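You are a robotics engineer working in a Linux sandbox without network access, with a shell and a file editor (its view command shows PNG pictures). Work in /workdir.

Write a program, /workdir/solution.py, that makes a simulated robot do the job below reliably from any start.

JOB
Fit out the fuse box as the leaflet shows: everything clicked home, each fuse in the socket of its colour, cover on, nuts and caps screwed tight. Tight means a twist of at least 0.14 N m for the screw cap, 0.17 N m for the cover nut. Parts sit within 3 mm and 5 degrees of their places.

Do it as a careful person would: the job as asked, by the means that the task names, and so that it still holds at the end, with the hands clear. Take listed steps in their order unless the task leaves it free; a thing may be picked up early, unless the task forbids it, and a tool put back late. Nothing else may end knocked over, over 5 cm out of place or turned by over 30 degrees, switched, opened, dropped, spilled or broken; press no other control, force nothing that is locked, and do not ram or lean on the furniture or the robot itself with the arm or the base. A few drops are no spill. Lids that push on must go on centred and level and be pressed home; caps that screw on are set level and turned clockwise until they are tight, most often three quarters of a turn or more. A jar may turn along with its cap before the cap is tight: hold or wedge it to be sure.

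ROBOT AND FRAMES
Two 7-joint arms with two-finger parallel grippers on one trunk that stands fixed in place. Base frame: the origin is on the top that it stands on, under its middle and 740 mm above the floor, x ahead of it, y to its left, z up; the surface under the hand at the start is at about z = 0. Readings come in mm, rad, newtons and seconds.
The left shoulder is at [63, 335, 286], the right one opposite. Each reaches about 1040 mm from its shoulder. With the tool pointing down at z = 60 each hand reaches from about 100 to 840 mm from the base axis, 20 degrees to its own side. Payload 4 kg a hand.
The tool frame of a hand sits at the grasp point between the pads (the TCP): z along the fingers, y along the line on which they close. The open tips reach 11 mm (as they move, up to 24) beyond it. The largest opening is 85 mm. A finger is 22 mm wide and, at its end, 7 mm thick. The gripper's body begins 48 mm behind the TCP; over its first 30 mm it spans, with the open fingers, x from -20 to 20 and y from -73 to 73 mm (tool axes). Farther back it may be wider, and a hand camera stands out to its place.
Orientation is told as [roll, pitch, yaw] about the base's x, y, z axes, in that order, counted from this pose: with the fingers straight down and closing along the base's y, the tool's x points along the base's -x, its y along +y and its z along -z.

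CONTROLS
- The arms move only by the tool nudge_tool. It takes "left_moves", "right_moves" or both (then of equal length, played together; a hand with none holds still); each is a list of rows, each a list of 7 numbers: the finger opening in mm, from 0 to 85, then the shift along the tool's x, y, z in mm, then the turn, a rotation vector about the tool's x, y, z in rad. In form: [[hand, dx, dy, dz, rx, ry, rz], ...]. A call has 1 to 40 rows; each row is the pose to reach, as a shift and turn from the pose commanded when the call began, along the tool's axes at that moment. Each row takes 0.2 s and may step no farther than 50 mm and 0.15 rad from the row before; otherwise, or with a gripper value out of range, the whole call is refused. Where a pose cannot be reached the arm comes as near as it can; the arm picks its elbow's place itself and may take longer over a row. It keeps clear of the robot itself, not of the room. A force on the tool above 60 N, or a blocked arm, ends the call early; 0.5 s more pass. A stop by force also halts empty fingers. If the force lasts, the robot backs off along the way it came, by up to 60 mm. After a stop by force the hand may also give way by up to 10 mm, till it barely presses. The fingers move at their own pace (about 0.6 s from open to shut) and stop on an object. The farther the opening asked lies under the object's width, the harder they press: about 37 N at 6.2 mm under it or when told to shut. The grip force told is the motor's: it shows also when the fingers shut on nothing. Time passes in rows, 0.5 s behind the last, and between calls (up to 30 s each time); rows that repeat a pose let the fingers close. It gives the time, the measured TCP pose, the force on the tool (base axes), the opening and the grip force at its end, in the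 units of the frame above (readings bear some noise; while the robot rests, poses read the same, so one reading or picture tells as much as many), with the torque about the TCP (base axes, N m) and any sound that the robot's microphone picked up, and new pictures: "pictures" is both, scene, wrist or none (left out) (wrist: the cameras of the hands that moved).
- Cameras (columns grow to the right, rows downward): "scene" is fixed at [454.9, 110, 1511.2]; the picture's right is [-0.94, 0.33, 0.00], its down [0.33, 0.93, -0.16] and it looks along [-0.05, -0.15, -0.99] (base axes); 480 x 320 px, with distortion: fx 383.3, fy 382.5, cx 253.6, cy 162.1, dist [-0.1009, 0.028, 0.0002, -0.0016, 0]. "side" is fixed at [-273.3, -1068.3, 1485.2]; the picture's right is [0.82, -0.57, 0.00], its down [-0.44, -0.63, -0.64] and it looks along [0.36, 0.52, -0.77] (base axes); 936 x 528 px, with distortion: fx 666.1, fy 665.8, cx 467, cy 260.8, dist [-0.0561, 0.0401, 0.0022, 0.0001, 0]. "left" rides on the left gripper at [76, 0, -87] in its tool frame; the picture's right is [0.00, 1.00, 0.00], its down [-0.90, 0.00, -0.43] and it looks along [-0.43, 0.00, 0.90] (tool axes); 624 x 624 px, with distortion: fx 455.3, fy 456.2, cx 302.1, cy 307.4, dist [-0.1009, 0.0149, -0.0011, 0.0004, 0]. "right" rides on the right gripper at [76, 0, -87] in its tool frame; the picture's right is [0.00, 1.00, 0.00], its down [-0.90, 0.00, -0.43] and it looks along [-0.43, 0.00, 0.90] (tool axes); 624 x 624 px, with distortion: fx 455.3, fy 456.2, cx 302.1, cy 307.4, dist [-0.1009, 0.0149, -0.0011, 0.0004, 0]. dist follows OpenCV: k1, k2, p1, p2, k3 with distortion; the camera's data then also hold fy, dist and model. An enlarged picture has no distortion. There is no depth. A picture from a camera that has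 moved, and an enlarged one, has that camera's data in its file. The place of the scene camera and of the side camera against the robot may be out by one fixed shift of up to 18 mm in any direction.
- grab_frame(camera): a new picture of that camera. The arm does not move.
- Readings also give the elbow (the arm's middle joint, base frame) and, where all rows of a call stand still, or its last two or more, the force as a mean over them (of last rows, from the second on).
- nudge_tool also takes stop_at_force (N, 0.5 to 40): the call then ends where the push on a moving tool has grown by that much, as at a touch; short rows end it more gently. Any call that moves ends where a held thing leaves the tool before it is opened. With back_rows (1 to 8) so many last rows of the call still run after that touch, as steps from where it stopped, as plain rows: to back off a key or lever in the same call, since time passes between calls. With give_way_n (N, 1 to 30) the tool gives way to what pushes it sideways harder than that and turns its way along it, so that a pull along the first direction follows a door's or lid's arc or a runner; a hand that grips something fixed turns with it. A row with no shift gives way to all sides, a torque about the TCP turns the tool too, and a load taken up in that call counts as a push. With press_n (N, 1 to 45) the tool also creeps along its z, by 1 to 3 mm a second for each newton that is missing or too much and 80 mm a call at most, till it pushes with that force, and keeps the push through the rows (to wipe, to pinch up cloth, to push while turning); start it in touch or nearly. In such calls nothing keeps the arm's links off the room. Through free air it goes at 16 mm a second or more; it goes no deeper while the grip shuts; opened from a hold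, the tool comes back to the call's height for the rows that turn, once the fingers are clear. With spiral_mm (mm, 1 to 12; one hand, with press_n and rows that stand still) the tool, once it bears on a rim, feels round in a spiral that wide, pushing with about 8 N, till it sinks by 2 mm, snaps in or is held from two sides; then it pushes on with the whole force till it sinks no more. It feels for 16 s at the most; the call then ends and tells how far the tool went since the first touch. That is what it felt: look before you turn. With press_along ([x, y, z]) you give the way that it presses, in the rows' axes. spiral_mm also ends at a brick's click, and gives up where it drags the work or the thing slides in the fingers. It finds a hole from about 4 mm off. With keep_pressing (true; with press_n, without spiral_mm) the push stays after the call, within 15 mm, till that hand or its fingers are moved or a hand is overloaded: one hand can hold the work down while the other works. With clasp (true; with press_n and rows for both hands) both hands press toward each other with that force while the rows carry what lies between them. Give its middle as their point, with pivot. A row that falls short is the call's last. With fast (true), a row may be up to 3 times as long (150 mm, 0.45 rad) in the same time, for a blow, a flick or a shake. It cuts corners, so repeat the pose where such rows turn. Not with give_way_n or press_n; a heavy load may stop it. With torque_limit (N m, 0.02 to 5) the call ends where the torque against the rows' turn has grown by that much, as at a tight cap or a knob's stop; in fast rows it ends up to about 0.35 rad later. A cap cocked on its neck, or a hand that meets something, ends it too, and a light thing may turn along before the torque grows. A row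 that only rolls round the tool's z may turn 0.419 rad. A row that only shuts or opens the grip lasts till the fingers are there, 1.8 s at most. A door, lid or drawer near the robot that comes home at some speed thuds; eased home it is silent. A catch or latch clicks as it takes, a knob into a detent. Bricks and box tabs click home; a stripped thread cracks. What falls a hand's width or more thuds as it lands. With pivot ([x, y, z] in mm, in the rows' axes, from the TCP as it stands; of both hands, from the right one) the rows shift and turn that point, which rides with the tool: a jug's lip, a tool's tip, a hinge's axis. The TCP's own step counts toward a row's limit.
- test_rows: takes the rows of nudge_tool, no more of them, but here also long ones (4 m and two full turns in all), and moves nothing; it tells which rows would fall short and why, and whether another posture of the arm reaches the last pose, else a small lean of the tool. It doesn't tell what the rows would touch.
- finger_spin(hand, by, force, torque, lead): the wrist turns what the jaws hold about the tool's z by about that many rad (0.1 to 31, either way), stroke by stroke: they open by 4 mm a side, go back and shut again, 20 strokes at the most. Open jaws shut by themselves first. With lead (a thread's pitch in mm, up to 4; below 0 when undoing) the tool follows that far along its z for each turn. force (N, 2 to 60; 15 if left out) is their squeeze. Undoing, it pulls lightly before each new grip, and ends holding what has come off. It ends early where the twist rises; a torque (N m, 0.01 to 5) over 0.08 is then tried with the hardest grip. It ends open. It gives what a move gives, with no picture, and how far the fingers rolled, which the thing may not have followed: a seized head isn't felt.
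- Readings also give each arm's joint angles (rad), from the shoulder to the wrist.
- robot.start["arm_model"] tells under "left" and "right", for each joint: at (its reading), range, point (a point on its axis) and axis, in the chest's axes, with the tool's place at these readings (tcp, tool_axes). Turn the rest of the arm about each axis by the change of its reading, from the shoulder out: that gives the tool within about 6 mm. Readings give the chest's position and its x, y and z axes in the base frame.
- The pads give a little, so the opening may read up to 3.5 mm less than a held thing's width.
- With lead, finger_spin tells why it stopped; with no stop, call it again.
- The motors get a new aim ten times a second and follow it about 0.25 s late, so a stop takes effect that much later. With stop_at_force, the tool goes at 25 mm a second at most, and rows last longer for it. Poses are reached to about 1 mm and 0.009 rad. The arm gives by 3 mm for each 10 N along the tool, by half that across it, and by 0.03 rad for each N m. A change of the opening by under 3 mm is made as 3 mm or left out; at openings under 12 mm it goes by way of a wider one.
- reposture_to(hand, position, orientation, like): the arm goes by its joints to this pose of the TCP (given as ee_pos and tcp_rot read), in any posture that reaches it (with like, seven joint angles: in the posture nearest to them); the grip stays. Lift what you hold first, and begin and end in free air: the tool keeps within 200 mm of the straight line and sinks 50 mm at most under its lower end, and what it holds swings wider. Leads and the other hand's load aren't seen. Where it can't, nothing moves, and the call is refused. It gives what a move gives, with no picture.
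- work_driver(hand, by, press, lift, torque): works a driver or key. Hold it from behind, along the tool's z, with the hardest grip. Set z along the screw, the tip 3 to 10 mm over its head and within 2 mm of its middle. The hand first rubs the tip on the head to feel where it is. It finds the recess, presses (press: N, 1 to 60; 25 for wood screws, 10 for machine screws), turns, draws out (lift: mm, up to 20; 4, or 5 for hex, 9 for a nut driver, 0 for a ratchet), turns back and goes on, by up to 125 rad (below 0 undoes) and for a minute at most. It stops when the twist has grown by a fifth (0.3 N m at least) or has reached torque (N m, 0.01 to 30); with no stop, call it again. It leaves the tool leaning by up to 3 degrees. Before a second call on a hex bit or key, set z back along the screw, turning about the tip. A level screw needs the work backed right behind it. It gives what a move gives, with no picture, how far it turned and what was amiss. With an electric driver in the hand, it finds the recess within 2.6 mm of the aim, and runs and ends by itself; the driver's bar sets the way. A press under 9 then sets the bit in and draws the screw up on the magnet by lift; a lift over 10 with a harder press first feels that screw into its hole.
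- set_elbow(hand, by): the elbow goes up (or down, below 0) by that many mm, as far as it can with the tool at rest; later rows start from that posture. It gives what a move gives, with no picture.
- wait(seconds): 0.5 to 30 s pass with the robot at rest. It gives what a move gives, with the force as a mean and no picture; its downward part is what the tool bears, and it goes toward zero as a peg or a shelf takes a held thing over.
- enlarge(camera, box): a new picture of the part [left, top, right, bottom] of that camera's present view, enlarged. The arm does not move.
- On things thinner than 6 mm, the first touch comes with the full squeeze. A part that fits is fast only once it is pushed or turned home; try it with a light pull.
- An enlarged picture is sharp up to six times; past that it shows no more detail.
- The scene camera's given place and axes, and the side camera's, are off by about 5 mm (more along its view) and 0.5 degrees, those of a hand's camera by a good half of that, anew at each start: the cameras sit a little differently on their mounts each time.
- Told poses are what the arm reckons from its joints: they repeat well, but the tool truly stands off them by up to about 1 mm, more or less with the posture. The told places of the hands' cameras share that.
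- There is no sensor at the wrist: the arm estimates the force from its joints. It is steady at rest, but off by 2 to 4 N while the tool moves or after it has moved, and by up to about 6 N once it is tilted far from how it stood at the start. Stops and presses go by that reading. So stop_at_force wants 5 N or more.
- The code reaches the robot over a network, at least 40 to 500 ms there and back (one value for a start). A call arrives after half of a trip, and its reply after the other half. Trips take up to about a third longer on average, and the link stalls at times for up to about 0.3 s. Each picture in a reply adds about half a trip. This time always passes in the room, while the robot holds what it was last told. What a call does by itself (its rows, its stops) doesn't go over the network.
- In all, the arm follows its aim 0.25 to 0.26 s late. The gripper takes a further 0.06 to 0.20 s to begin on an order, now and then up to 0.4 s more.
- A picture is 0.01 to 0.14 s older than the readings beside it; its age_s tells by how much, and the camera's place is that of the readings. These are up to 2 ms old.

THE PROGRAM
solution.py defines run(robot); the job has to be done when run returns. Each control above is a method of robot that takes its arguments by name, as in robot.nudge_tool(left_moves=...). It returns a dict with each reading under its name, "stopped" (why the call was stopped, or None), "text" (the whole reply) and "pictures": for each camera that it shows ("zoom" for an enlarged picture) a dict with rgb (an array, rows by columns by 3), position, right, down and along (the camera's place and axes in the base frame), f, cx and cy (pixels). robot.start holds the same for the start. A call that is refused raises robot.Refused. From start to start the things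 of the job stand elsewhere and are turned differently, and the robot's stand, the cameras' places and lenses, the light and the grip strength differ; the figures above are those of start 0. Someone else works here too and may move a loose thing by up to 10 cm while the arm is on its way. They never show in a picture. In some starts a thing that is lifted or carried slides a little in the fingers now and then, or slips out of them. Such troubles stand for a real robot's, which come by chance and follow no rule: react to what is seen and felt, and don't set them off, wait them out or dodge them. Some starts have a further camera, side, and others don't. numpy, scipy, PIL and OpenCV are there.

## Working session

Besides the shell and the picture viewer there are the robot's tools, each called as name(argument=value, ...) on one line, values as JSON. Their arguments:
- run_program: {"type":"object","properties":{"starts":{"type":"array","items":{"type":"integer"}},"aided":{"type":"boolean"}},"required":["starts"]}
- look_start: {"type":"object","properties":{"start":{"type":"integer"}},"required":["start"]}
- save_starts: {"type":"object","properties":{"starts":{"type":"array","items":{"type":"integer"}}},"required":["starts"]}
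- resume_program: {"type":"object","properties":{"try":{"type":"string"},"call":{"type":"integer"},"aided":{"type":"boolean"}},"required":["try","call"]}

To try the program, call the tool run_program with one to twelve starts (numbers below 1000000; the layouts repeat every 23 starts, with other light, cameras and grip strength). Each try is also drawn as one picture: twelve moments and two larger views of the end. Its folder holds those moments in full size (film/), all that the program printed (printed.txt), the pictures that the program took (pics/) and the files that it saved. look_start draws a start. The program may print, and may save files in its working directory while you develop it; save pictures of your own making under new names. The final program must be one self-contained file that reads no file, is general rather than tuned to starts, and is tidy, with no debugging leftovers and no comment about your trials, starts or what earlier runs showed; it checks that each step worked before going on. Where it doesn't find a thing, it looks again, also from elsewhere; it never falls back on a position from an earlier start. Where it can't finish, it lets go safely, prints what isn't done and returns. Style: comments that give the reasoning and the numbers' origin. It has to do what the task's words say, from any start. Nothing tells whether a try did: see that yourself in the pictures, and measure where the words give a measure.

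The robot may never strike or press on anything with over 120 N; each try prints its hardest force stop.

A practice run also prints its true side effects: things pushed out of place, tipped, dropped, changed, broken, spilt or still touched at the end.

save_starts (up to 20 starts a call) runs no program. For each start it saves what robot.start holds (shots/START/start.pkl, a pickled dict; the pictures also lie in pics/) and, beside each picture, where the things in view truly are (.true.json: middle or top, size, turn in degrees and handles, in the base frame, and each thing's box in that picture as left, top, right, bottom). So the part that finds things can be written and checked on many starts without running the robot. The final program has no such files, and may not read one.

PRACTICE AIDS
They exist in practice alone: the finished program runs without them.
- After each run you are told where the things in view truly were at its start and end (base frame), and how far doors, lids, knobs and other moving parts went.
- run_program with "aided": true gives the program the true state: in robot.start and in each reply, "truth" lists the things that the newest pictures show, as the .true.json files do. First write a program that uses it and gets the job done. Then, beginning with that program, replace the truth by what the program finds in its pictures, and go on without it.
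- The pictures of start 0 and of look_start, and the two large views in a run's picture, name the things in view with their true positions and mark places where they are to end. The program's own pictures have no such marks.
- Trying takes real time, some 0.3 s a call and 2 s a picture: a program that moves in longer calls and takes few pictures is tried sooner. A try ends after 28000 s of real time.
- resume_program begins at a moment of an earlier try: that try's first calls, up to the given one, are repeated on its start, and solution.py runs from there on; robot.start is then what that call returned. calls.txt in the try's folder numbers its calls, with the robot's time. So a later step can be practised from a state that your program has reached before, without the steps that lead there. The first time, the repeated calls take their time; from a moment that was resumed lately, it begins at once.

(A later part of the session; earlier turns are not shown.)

View /workdir/tmp/scenes0.png

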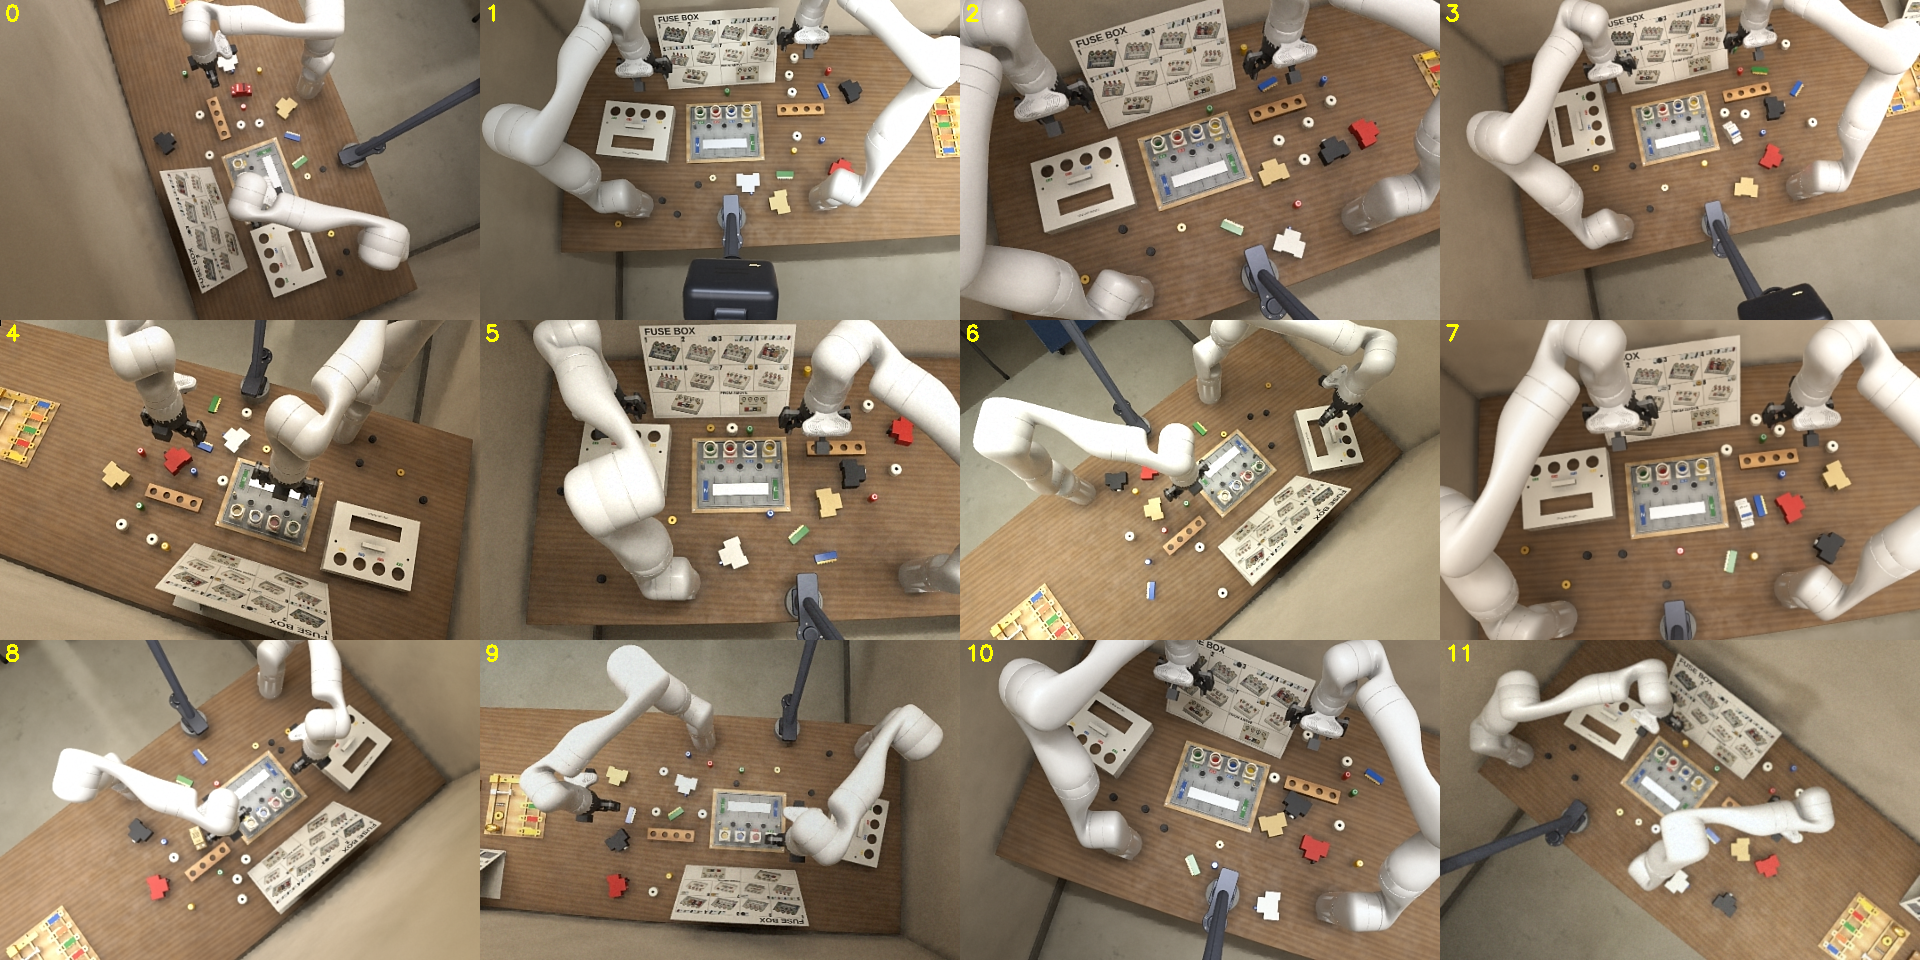

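View /workdir/tmp/scenes1.png

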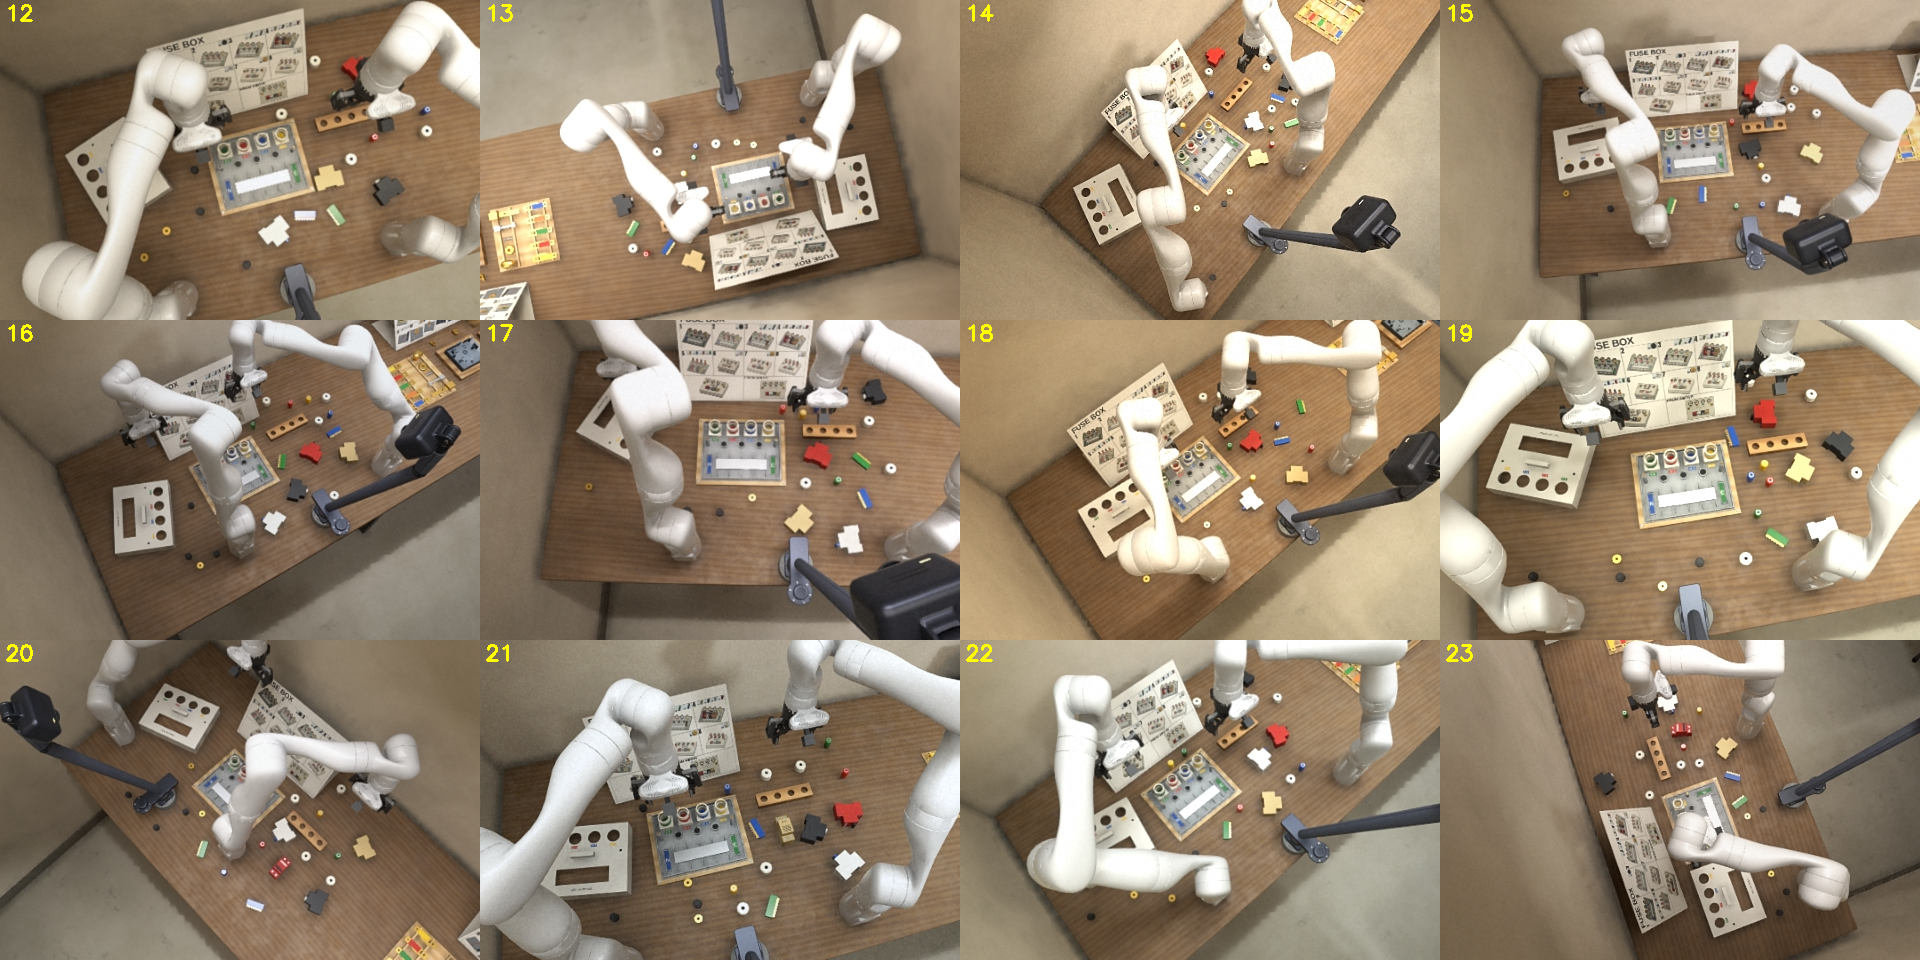

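```bash
cd /workdir; cat > tmp/base.py <<'E'
import numpy as np, cv2, pickle, json
from scipy.spatial.transform import Rotation as Rot
R0=np.diag([-1.,1.,-1.])
def rpy2R(r): return Rot.from_euler('xyz',r).as_matrix()@R0
def R2rpy(R): return Rot.from_matrix(R@R0.T).as_euler('xyz')
class Bot:
    def __init__(s,robot):
        s.r=robot; s.last=robot.start; s.n=0
        s.open={h:85. for h in('left','right')}
    def pose(s,h): return np.array(s.last[h+'_ee_pos'],float), rpy2R(s.last[h+'_tcp_rot'])
    def rows(s,h,p,R,op=None,step=45,astep=0.14):
        p0,Ra=s.pose(h)
        d=Ra.T@(np.array(p,float)-p0); rv=Rot.from_matrix(Ra.T@R).as_rotvec()
        n=max(1,int(np.ceil(max(np.linalg.norm(d)/step,np.linalg.norm(rv)/astep))))
        if op is not None: s.open[h]=op
        return [[float(s.open[h])]+[float(x) for x in np.r_[d,rv]*(i+1)/n] for i in range(n)]
    def go(s,h,p,R,op=None,step=45,hold=0,**k):
        rows=s.rows(h,p,R,op,step); rows+=[rows[-1]]*hold
        s.last=s.r.nudge_tool(**{h+'_moves':rows},**k)
        q,Rq=s.pose(h)
        print('go',h,np.round(p,1),'->',q,s.last[h+'_tcp_rot'],s.last['stopped'],s.last[h+'_force'],s.last[h+'_opening'])
        return s.last
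E
cat tmp/base.py > solution.py; cat >> solution.py <<'E'
def run(robot):
    b=Bot(robot)
    print(robot.start.keys())
    print(robot.start.get('truth'))
    b.go('left',[400,20,300],rpy2R([0,0,0]))
    r=b.go('left',[400,-10,300],rpy2R([0,-0.45,0]),pictures='wrist')
    print(r['text'])
    for bx in ([100,100,320,320],[300,100,520,320],[100,280,320,500],[300,280,520,500]):
        r=robot.enlarge(camera='left',box=bx)
    print(r['text']); print({k:(v if k!='rgb' else v.shape) for k,v in r['pictures']['zoom'].items()})
    r=b.go('left',[380,-30,200],rpy2R([0,0.43,0]),pictures='wrist')
    r=robot.enlarge(camera='left',box=[100,100,520,520])
E
```

```text
(no output)
```

run_program(starts=[0], aided=true)

```text
start 0: the program ran to its end; ended at 6 s after 8 calls; force stops 0; side effects: none; picture: runs/003_start0/film.png
truly, at the start (base frame, mm): bottle fuse middle [518.0, -553.0, 25.0], turned -115.0 degrees; bottle fuse middle [341.0, -336.0, 25.0], turned 7.0 degrees; bottle fuse middle [427.0, -522.0, 25.0], turned 135.0 degrees; bottle fuse middle [226.0, -461.0, 25.0], turned 143.0 degrees; fuse box cover middle [380.0, 267.0, 35.0], turned -90.0 degrees; screw cap middle [534.0, -198.0, 17.0], turned 4.0 degrees; screw cap middle [304.0, -253.0, 17.0], turned 141.0 degrees; screw cap middle [375.0, -271.0, 17.0], turned 158.0 degrees; screw cap middle [517.0, -368.0, 17.0], turned -155.0 degrees; main switch middle [325.0, -406.0, 38.0], turned -105.0 degrees; earth-leakage breaker middle [337.0, -534.0, 18.0], turned 85.0 degrees; staircase timer middle [677.0, -311.0, 18.0], turned -161.0 degrees; bell transformer middle [182.0, -281.0, 18.0], turned -60.0 degrees; neutral bar middle [194.0, -160.0, 7.0], turned -126.0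 degrees; earth bar middle [205.0, -51.0, 7.0], turned -73.0 degrees; cable grommet middle [129.0, 8.0, 13.0], turned -136.0 degrees
truly, at the end (base frame, mm): bottle fuse middle [518.0, -553.0, 25.0], turned -115.0 degrees; bottle fuse middle [341.0, -336.0, 25.0], turned 7.0 degrees; bottle fuse middle [427.0, -522.0, 25.0], turned 135.0 degrees; bottle fuse middle [226.0, -461.0, 25.0], turned 143.0 degrees; fuse box cover middle [380.0, 267.0, 35.0], turned -90.0 degrees; screw cap middle [534.0, -198.0, 17.0], turned 4.0 degrees; screw cap middle [304.0, -253.0, 17.0], turned 141.0 degrees; screw cap middle [375.0, -271.0, 17.0], turned 158.0 degrees; screw cap middle [517.0, -368.0, 17.0], turned -155.0 degrees; main switch middle [325.0, -406.0, 38.0], turned -105.0 degrees; earth-leakage breaker middle [337.0, -534.0, 18.0], turned 85.0 degrees; staircase timer middle [677.0, -311.0, 18.0], turned -161.0 degrees; bell transformer middle [182.0, -281.0, 18.0], turned -60.0 degrees; neutral bar middle [194.0, -160.0, 7.0], turned -126.0 degrees; earth bar middle [205.0, -51.0, 7.0], turned -73.0 degrees; cable grommet middle [129.0, 8.0, 13.0], turned -136.0 degrees
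58.0, 'tilt': 0, 'foot_top_z': [0.0, 34.0]}, {'name': 'screw cap', 'centre': [517.0, -368.0, 17.0], 'size': [34.0, 34.0, 34.0], 'yaw': -155.0, 'tilt': 0, 'foot_top_z': [0.0, 34.0]}, {'name': 'main switch', 'centre': [325.0, -406.0, 38.0], 'size': [36.0, 82.0, 76.0], 'yaw': -105.0, 'tilt': 0, 'foot_top_z': [0.0, 76.0]}, {'name': 'earth-leakage breaker', 'centre': [337.0, -534.0, 18.0], 'size': [36.0, 82.0, 76.0], 'yaw': 85.0, 'tilt': 90, 'foot_top_z': [0.0, 36.0]}, {'name': 'staircase timer', 'centre': [677.0, -311.0, 18.0], 'size': [36.0, 82.0, 73.0], 'yaw': -161.0, 'tilt': 90, 'foot_top_z': [0.0, 36.0]}, {'name': 'bell transformer', 'centre': [182.0, -281.0, 18.0], 'size': [36.0, 82.0, 67.0], 'yaw': -60.0, 'tilt': 90, 'foot_top_z': [0.0, 36.0]}, {'name': 'neutral bar', 'centre': [194.0, -160.0, 7.0], 'size': [14.0, 64.0, 27.0], 'yaw': -126.0, 'tilt': 90, 'foot_top_z': [0.0, 14.0]}, {'name': 'earth bar', 'centre': [205.0, -51.0, 7.0], 'size': [14.0, 64.0, 27.0], 'yaw': -73.0, 'tilt': 90, 'foot_top_z': [0.0, 14.0]}, {'name': 'cable grommet', 'centre': [129.0, 8.0, 13.0], 'size': [25.0, 25.0, 26.0], 'yaw': -136.0, 'tilt': 0, 'foot_top_z': [0.0, 26.0]}]
go left [400  20 300] -> [399.3  19.8 299.6] [0.0, -0.002, 0.0] None [-0.7, -1.8, 2.1] 85.2
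go left [400 -10 300] -> [400.4  -9.9 300.7] [0.0, -0.448, -0.002] None [1.8, -0.4, 0.2] 85.2
time_s: 2.7
left_ee_pos: [400.4, -9.9, 300.7]
left_tcp_rot: [0.0, -0.448, -0.002]
left_force: [1.8, -0.4, 0.2]
left_wrist_torque: [0.17, 0.3, 0.04]
left_opening: 85.2
left_finger_force: 0.1
left_joint angles: [0.862, 0.26, -0.204, 1.684, 0.517, 1.028, 1.857]
left_elbow: [133.9, 252.0, 693.0]
right_ee_pos: [427.8, -395.7, 337.3]
right_tcp_rot: [0.0, 0.0, 0.0]
right_force: [0.0, 0.1, -0.1]
right_wrist_torque: [-0.01, -0.05, 0.04]
right_opening: 85.2
right_finger_force: 0.0
right_joint angles: [0.623, 0.204, 0.995, 1.616, -0.173, 1.415, -2.752]
right_elbow: [138.2, -284.0, 696.9]
left joints allow a turn about the tool's z of: [1.222, -5.934]
chest position: [0.1, 0.1, 285.9]
chest axes: [[1.0, 0.0, 0.0], [0.0, 1.0, 0.0], [0.0, 0.0, 1.0]]
2.72 times; it has an f, cx and cy of its own
{'position': array([293.3,  -9.3, 345.6]), 'right': array([ 0.0031,  1.    , -0.0027]), 'down': array([6.284e-01, 2.000e-04, 7.779e-01]), 'along': array([ 0.7779, -0.0042, -0.6284]), 'f': 1237.0, 'cx': 5.9, 'cy': 76.7, 'age_s': 0.042, 'rgb': (624, 624, 3)}
go left [380 -30 200] -> [380.1 -30.4 200.8] [-0.005, 0.433, -0.003] None [2.0, -2.8, 0.9] 85.2
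```

```bash
cd /workdir; ls -R runs/003_start0; cat runs/003_start0/calls.txt
```

```text
runs/003_start0:
calls.txt
film
film.png
pics
printed.txt
solution.py

runs/003_start0/film:
00_0s.png
01_0s.png
02_0s.png
03_6s.png
04_6s.png
05_6s.png
06_6s.png
07_6s.png
08_6s.png
09_6s.png
10_6s.png
11_6s.png

runs/003_start0/pics:
000_left.json
000_left.png
000_right.json
000_right.png
000_scene.json
000_scene.png
000_side.json
000_side.png
002_left.json
002_left.png
003_zoom.json
003_zoom.png
004_zoom.json
004_zoom.png
005_zoom.json
005_zoom.png
006_zoom.json
006_zoom.png
007_left.json
007_left.png
009_zoom.json
009_zoom.png
1 1.2 s nudge_tool
2 2.7 s nudge_tool
3 3.0 s enlarge
4 3.3 s enlarge
5 3.5 s enlarge
6 3.8 s enlarge
7 6.0 s nudge_tool
8 6.2 s enlarge
```

View /workdir/runs/003_start0/pics/002_left.png

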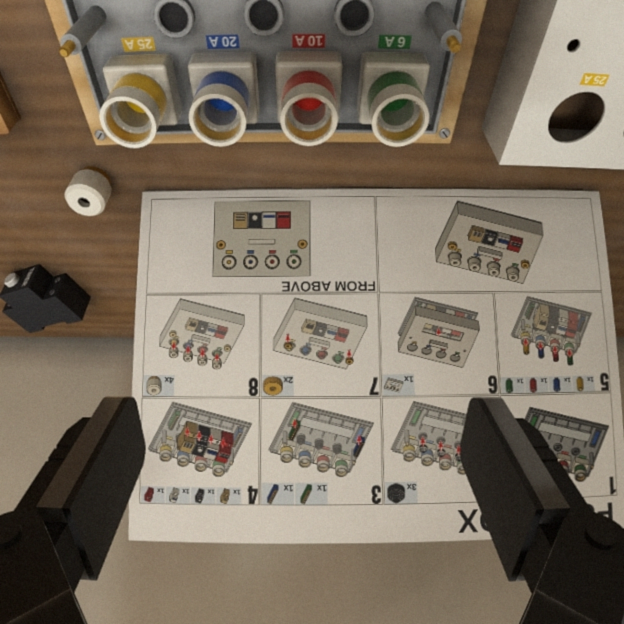

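```bash
cd /workdir; cat > tmp/mont.py <<'E'
import sys, cv2, numpy as np
out=sys.argv[1]; nc=int(sys.argv[2]); sz=int(sys.argv[3]); rot=sys.argv[4]=='r'
ims=[]
for f in sys.argv[5:]:
    im=cv2.imread(f); h,w=im.shape[:2]; k=sz/max(h,w)
    im=cv2.resize(im,(round(w*k),round(h*k)),interpolation=cv2.INTER_AREA if k<1 else cv2.INTER_CUBIC)
    if rot: im=im[::-1,::-1]
    c=np.zeros((sz,sz,3),np.uint8); c[:im.shape[0],:im.shape[1]]=im
    cv2.putText(c,f.split('/')[-1][:-4],(4,14),0,0.5,(0,255,255),1)
    ims.append(c)
while len(ims)%nc: ims.append(np.zeros_like(ims[0]))
cv2.imwrite(out,np.vstack([np.hstack(ims[i:i+nc]) for i in range(0,len(ims),nc)]))
E
P=runs/003_start0/pics; python3 tmp/mont.py tmp/m.png 2 624 r $P/006_zoom.png $P/005_zoom.png $P/004_zoom.png $P/003_zoom.png
```

```text
(no output)
```

View /workdir/tmp/m.png

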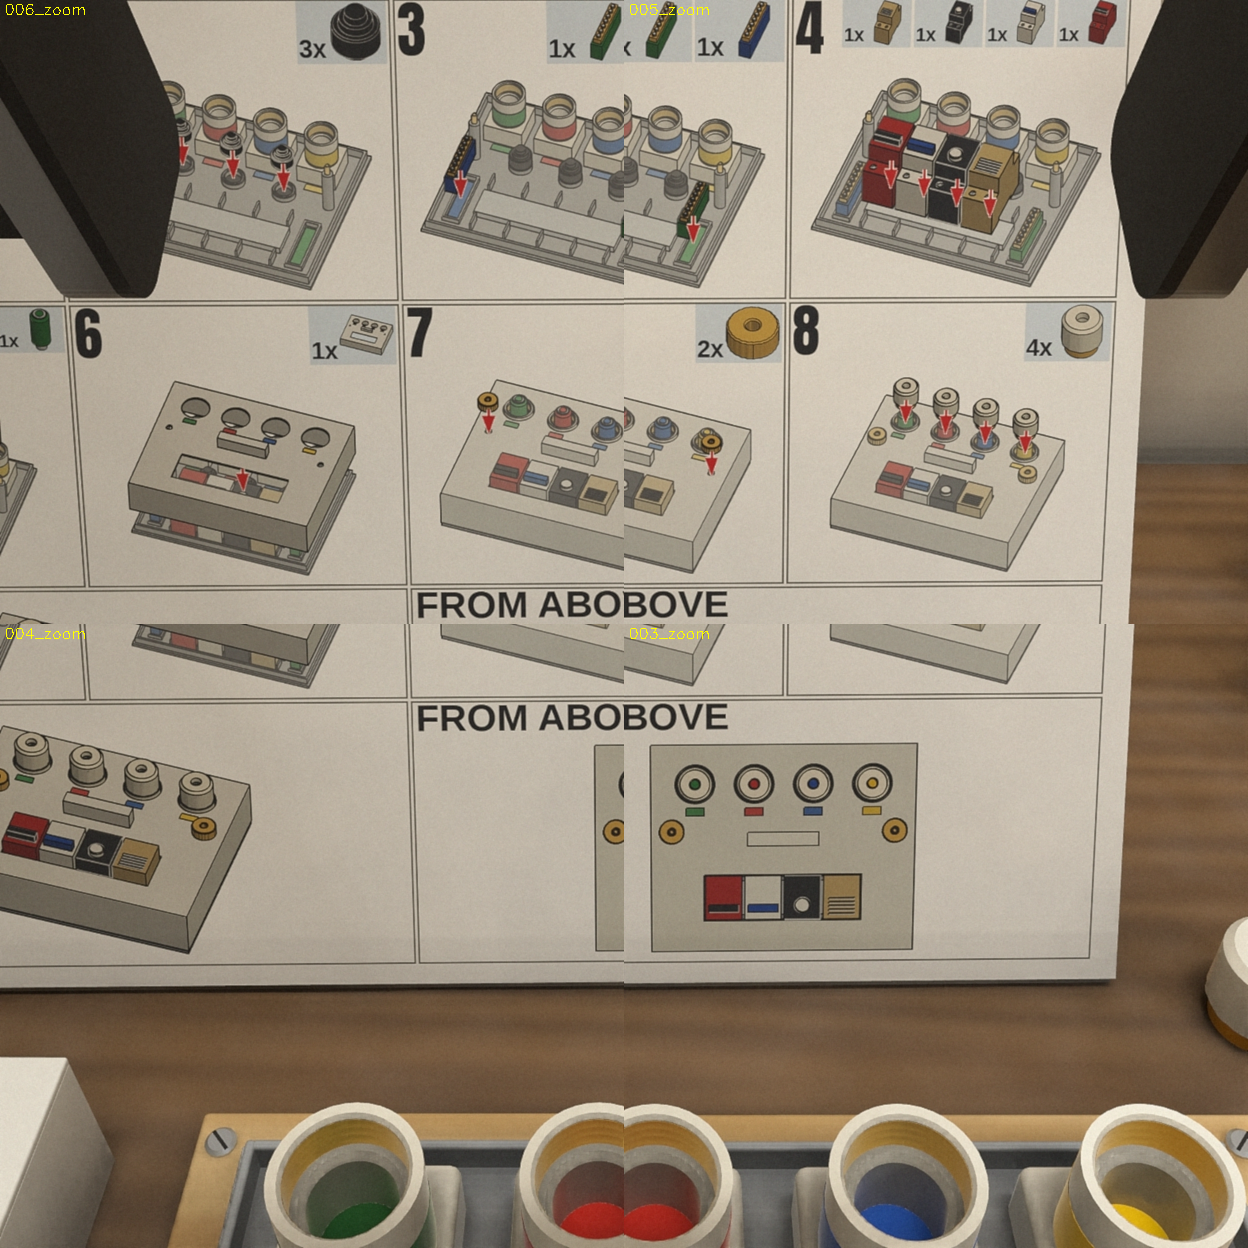

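View /workdir/runs/003_start0/pics/007_left.png

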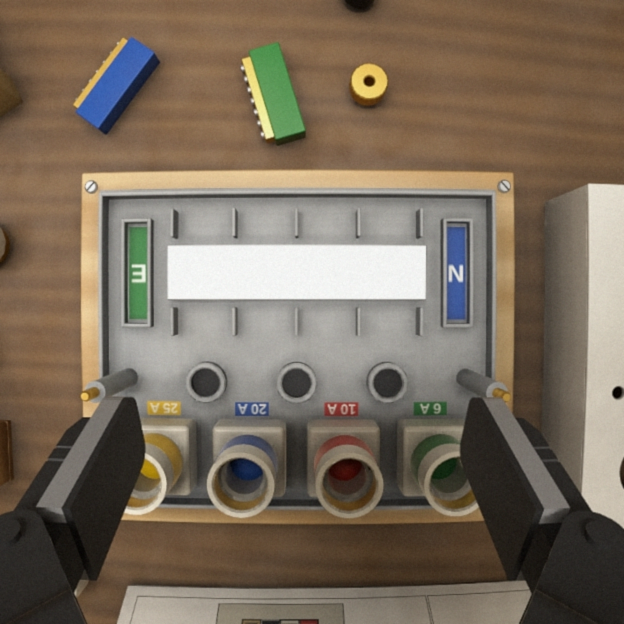

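```bash
cd /workdir; cat > tmp/ov2.py <<'E'
import json, collections, numpy as np, cv2
d=collections.defaultdict(list)
for i in range(23):
    t=json.load(open(f'shots/{i}/pics/000_scene.true.json'))
    for th in t['things']: d[th['name']].append((i,*th['centre'],th['yaw'],th['tilt']))
for n,v in d.items():
    v=np.array(v); print(n,len(v),'x',v[:,1].min(),v[:,1].max(),'y',v[:,2].min(),v[:,2].max(),'z',collections.Counter(v[:,3].tolist()),'tilt',collections.Counter(v[:,5].tolist()))
print(np.array(d['fuse box cover']).astype(int).tolist())
print(np.array(d['cable grommet']).astype(int).tolist())
E
python3 tmp/ov2.py
```

```text
bottle fuse 92 x -32.0 710.0 y -629.0 154.0 z Counter({25.0: 92}) tilt Counter({0.0: 92})
fuse box cover 23 x 271.0 539.0 y 140.0 601.0 z Counter({35.0: 23}) tilt Counter({0.0: 23})
screw cap 92 x 45.0 705.0 y -687.0 186.0 z Counter({17.0: 92}) tilt Counter({0.0: 92})
main switch 23 x 127.0 654.0 y -670.0 -65.0 z Counter({18.0: 21, 38.0: 2}) tilt Counter({90.0: 21, 0.0: 2})
earth-leakage breaker 23 x 9.0 337.0 y -534.0 198.0 z Counter({18.0: 20, 38.0: 3}) tilt Counter({90.0: 20, 0.0: 3})
staircase timer 23 x 109.0 677.0 y -682.0 35.0 z Counter({18.0: 23}) tilt Counter({90.0: 23})
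bell transformer 23 x 47.0 602.0 y -678.0 -20.0 z Counter({18.0: 21, 34.0: 2}) tilt Counter({90.0: 21, 0.0: 2})
neutral bar 23 x -33.0 565.0 y -597.0 149.0 z Counter({7.0: 23}) tilt Counter({90.0: 23})
earth bar 23 x -29.0 528.0 y -485.0 275.0 z Counter({7.0: 23}) tilt Counter({90.0: 23})
cable grommet 23 x -100.0 458.0 y -71.0 695.0 z Counter({13.0: 23}) tilt Counter({0.0: 23})
[[0, 380, 267, 35, -90, 0], [1, 334, 345, 35, -98, 0], [2, 397, 393, 35, -90, 0], [3, 462, 406, 35, -178, 0], [4, 420, 493, 35, -88, 0], [5, 424, 510, 35, -93, 0], [6, 531, 555, 35, -30, 0], [7, 428, 284, 35, -88, 0], [8, 444, 398, 35, 100, 0], [9, 383, 277, 35, -11, 0], [10, 385, 532, 35, 74, 0], [11, 371, 140, 35, -83, 0], [12, 463, 426, 35, 20, 0], [13, 470, 364, 35, -1, 0], [14, 539, 285, 35, -22, 0], [15, 418, 571, 35, 97, 0], [16, 328, 601, 35, 159, 0], [17, 488, 558, 35, 152, 0], [18, 414, 462, 35, -95, 0], [19, 491, 370, 35, 70, 0], [20, 271, 212, 35, -71, 0], [21, 373, 406, 35, -98, 0], [22, 415, 502, 35, -99, 0]]
[[0, 129, 8, 13, -136, 0], [1, 73, 250, 13, 44, 0], [2, 131, 395, 13, -103, 0], [3, 267, 245, 13, -110, 0], [4, 62, 432, 13, 37, 0], [5, 153, 465, 13, 27, 0], [6, 252, 387, 13, -15, 0], [7, 218, 138, 13, -81, 0], [8, 252, 412, 13, -141, 0], [9, 253, 107, 13, 6, 0], [10, 187, 423, 13, 167, 0], [11, 202, 187, 13, -142, 0], [12, 101, 124, 13, -9, 0], [13, 220, 455, 13, -100, 0], [14, 185, -9, 13, -88, 0], [15, 458, 337, 13, -7, 0], [16, 72, 426, 13, 55, 0], [17, 169, 332, 13, -14, 0], [18, 188, 326, 13, -134, 0], [19, 132, 178, 13, 104, 0], [20, -100, -71, 13, 165, 0], [21, 178, 107, 13, -1, 0], [22, 251, 695, 13, -42, 0]]
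```

look_start(start=1)

```text
time_s: 0.0
left_ee_pos: [403.3, 221.3, 334.4]
left_tcp_rot: [0.0, -0.002, 0.0]
left_force: [0.0, 0.0, 0.0]
left_wrist_torque: [0.0, 0.0, 0.0]
left_opening: 85.1
left_finger_force: 0.1
left_joint angles: [-0.089, 0.147, -0.459, 1.627, 0.066, 1.381, 2.765]
left_elbow: [117.9, 341.1, 701.9]
right_ee_pos: [493.6, -229.6, 310.5]
right_tcp_rot: [0.0, -0.004, -0.004]
right_force: [0.0, 0.0, 0.0]
right_wrist_torque: [0.0, 0.0, 0.0]
right_opening: 85.1
right_finger_force: 0.0
right_joint angles: [-0.45, 0.571, -1.164, 1.419, 0.524, 1.485, 2.442]
right_elbow: [256.1, -434.9, 643.1]
chest position: [-0.1, 0.0, 285.6]
chest axes: [[1.0, -0.0002, 0.0], [0.0002, 1.0, 0.0], [0.0, 0.0, 1.0]]
pictures: runs/004_start1/pics/000_scene.png, runs/004_start1/pics/000_right.png, runs/004_start1/pics/000_left.png, runs/004_start1/pics/000_side.png
```

View /workdir/runs/004_start1/pics/000_side.png

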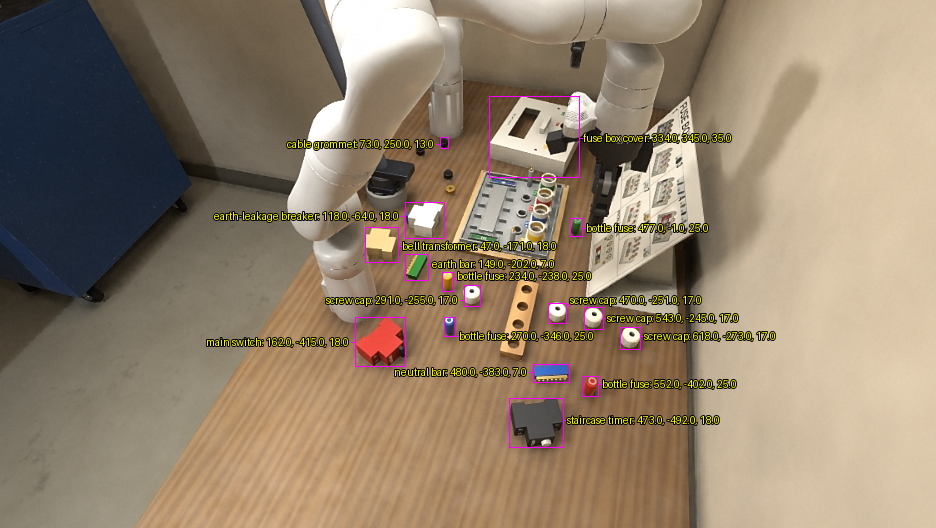

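```bash
cd /workdir; cat > tmp/ortho.py <<'E'
import pickle, json, numpy as np, cv2
def project(c,P):
    d=P-c['position']; z=d@c['along']; x=d@c['right']/z; y=d@c['down']/z
    if 'dist' in c:
        k1,k2,p1,p2,k3=c['dist']; r2=x*x+y*y; g=1+k1*r2+k2*r2*r2+k3*r2**3
        x,y=x*g+2*p1*x*y+p2*(r2+2*x*x), y*g+p1*(r2+2*y*y)+2*p2*x*y
    return np.stack([c['f']*x+c['cx'],c.get('fy',c['f'])*y+c['cy']],-1)
ims=[]
for i in range(24):
    s=pickle.load(open(f'shots/{i%23}/start.pkl','rb'))
    X,Y=np.meshgrid(np.arange(900,-250,-3.6),np.arange(850,-850,-3.6),indexing='ij')
    P=np.stack([X,Y,X*0+10],-1)
    c=s['pictures']['scene']; uv=project(c,P).astype(np.float32)
    im=cv2.remap(c['rgb'],uv[...,0],uv[...,1],cv2.INTER_LINEAR)[:,:,::-1].copy()
    cv2.putText(im,str(i),(5,20),0,0.7,(0,255,255),2)
    for x in range(-200,900,200):
        for y in range(-800,801,200):
            cv2.circle(im,(int((850-y)/3.6),int((900-x)/3.6)),1,(255,255,0),-1)
    ims.append(im)
for k in range(2):
    cv2.imwrite(f'tmp/scenes{k}.png',np.vstack([np.hstack(ims[k*12+r*4:k*12+r*4+4]) for r in range(3)]))
E
python3 tmp/ortho.py
```

```text
(no output)
```

View /workdir/tmp/scenes0.png

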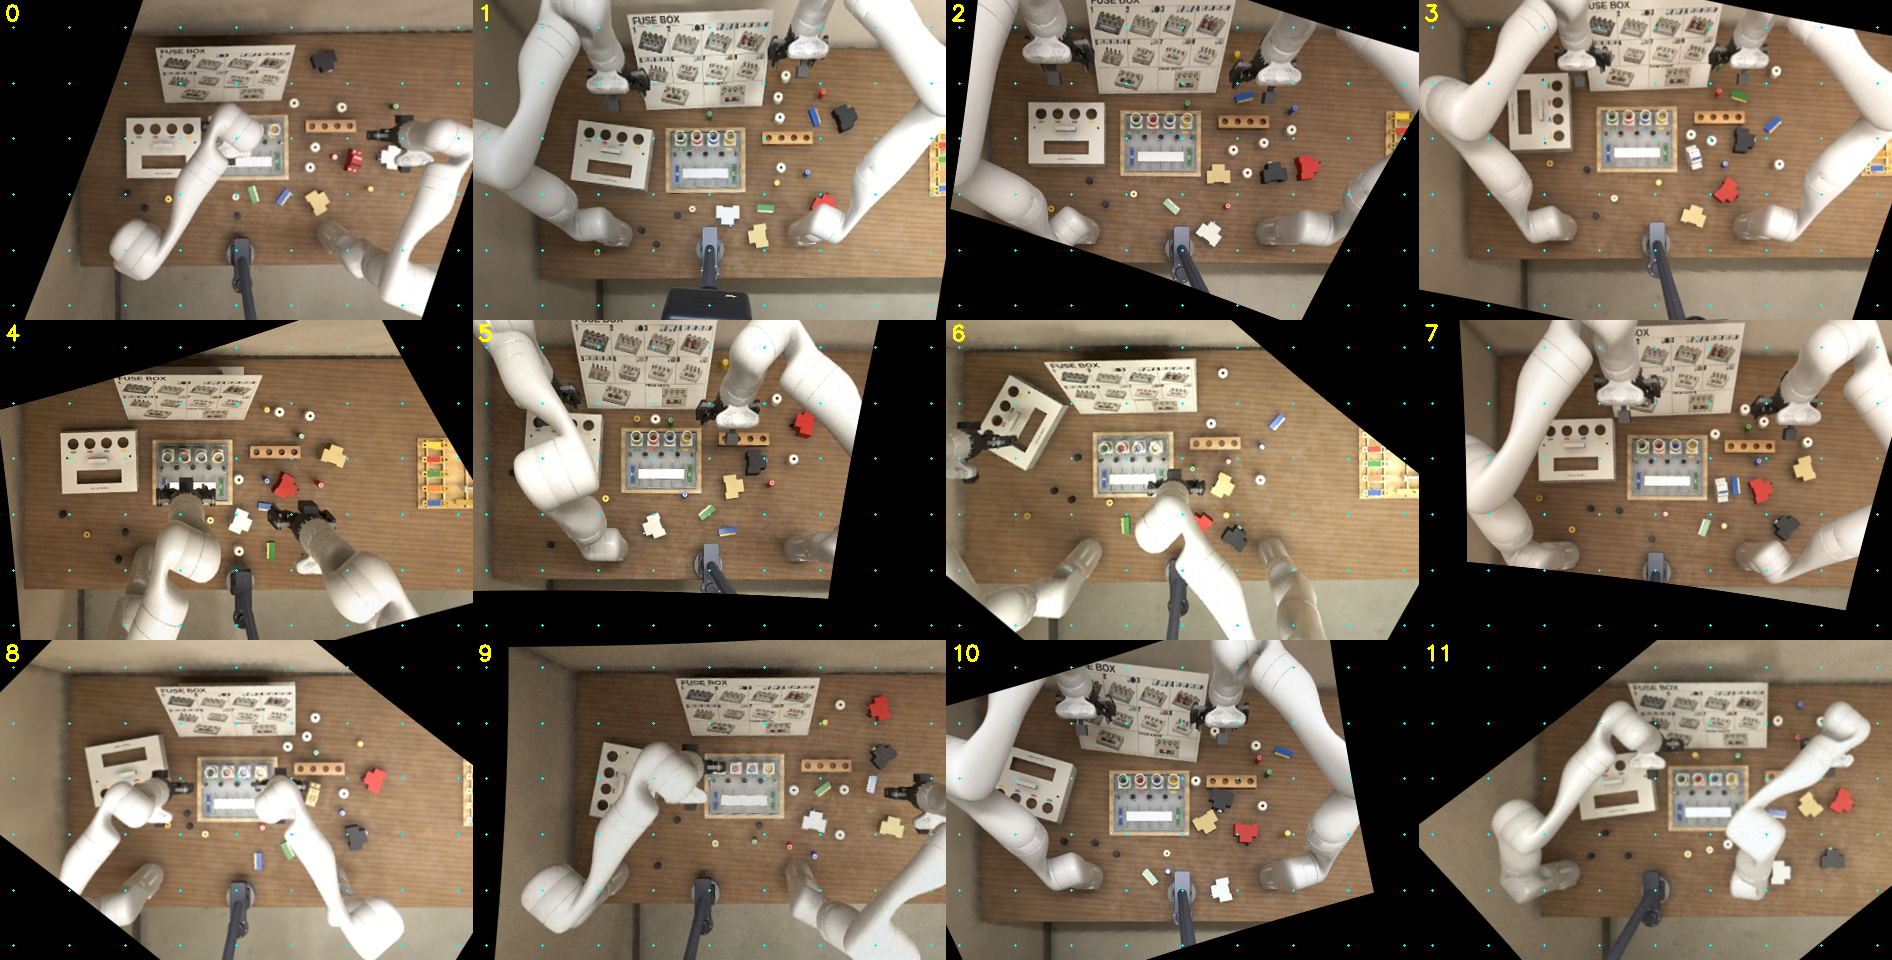

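View /workdir/tmp/scenes1.png

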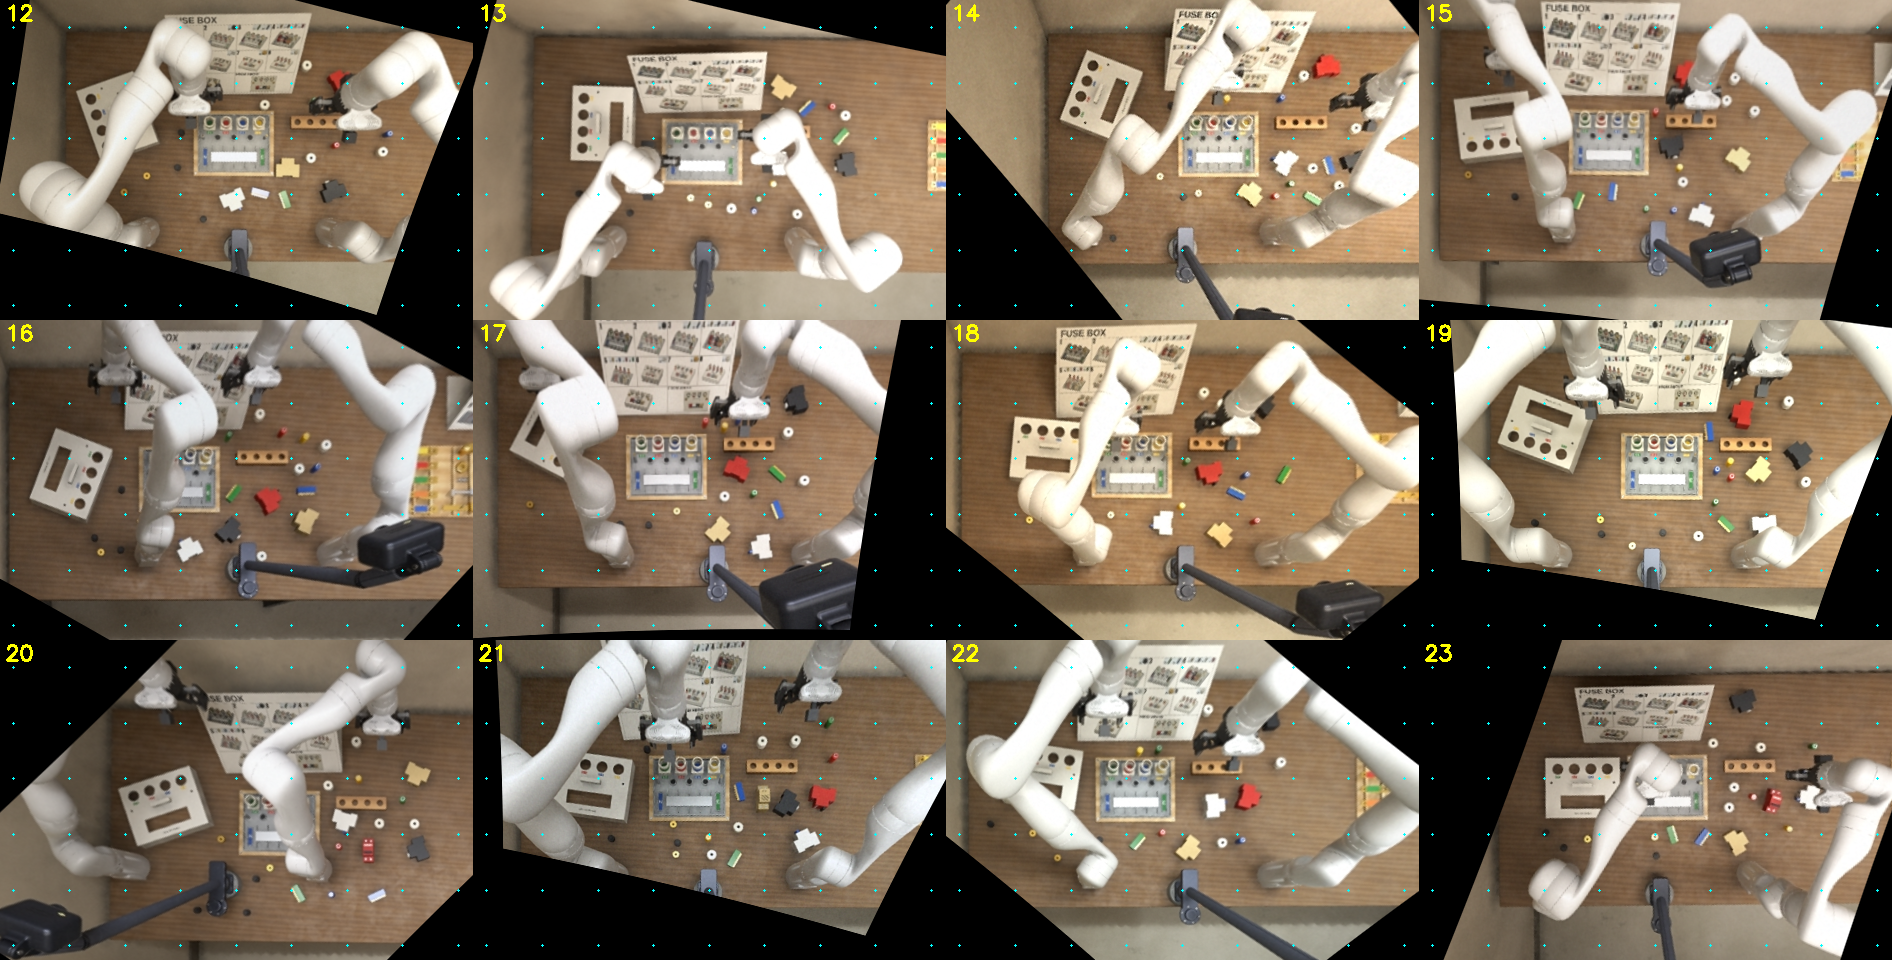

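```bash
cd /workdir; cat >> tmp/base.py <<'E'
CAMP=np.array([76.,0,-87]); CAMR=np.array([[0,1,0],[-0.9031,0,-0.4295],[-0.4295,0,0.9031]]).T
def campose(target,dist,yaw,lean):
    """lean 0: camera looks straight down; >0: looks along yaw direction"""
    R=rpy2R([0,0.4439-lean,yaw]); along=R@CAMR[:,2]
    return np.array(target,float)-dist*along-R@CAMP,R
def zoom(b,h,size,tag):
    r=b.r.enlarge(camera=h,box=[302-size//2,307-size//2,302+size//2,307+size//2]); z=r['pictures']['zoom']
    pickle.dump((z,b.pose(h)),open(tag+'.pkl','wb')); cv2.imwrite(tag+'.png',z['rgb'][:,:,::-1])
def shot(b,h,target,dist,yaw,lean,size,tag):
    p,R=campose(target,dist,yaw,lean); b.go(h,p,R); zoom(b,h,size,tag)
E
cat tmp/base.py > solution.py; cat >> solution.py <<'E'
def run(robot):
    b=Bot(robot)
    shot(b,'right',[337,-534,36],250,0,0,240,'elb_top')
    shot(b,'right',[337,-534,20],250,-1.0,0.7,240,'elb_obl')
    shot(b,'right',[325,-406,60],250,0,0,240,'main_top')
    shot(b,'right',[325,-406,38],250,0.0,0.9,240,'main_obl')
    shot(b,'right',[341,-336,25],250,0.3,0.9,160,'fuse_obl')
    shot(b,'right',[375,-271,17],250,0.3,1.0,160,'cap_obl')
    shot(b,'right',[375,-271,17],250,0.3,0,160,'cap_top')
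    shot(b,'right',[677,-311,36],250,0.0,0,240,'tim_top')
    shot(b,'right',[677,-311,20],250,0.0,0.9,240,'tim_obl')
    shot(b,'right',[194,-160,7],250,0.6,0,160,'nbar_top')
    shot(b,'right',[182,-281,36],300,0.6,0,200,'bell_top')
    b.go('right',[427,-395,337],rpy2R([0,0,0]))
    shot(b,'left',[129,8,13],250,0,0,120,'grom_top')
    shot(b,'left',[129,8,13],250,0,-0.45,120,'grom_obl')
    shot(b,'left',[200,15,5],250,0,-0.45,120,'nut_obl')
    shot(b,'left',[205,-51,7],250,0,-0.45,160,'ebar_obl')
    shot(b,'left',[380,267,55],400,0,0,360,'cover_top')
    shot(b,'left',[380,267,55],400,-1.57,0.7,360,'cover_obl')
    shot(b,'left',[370,-35,20],400,0,0,360,'box_top')
    shot(b,'left',[370,-35,20],350,0,0.8,400,'box_obl')
    shot(b,'left',[370,-35,20],350,-1.57,0.8,400,'box_obl2')
E
```

```text
(no output)
```

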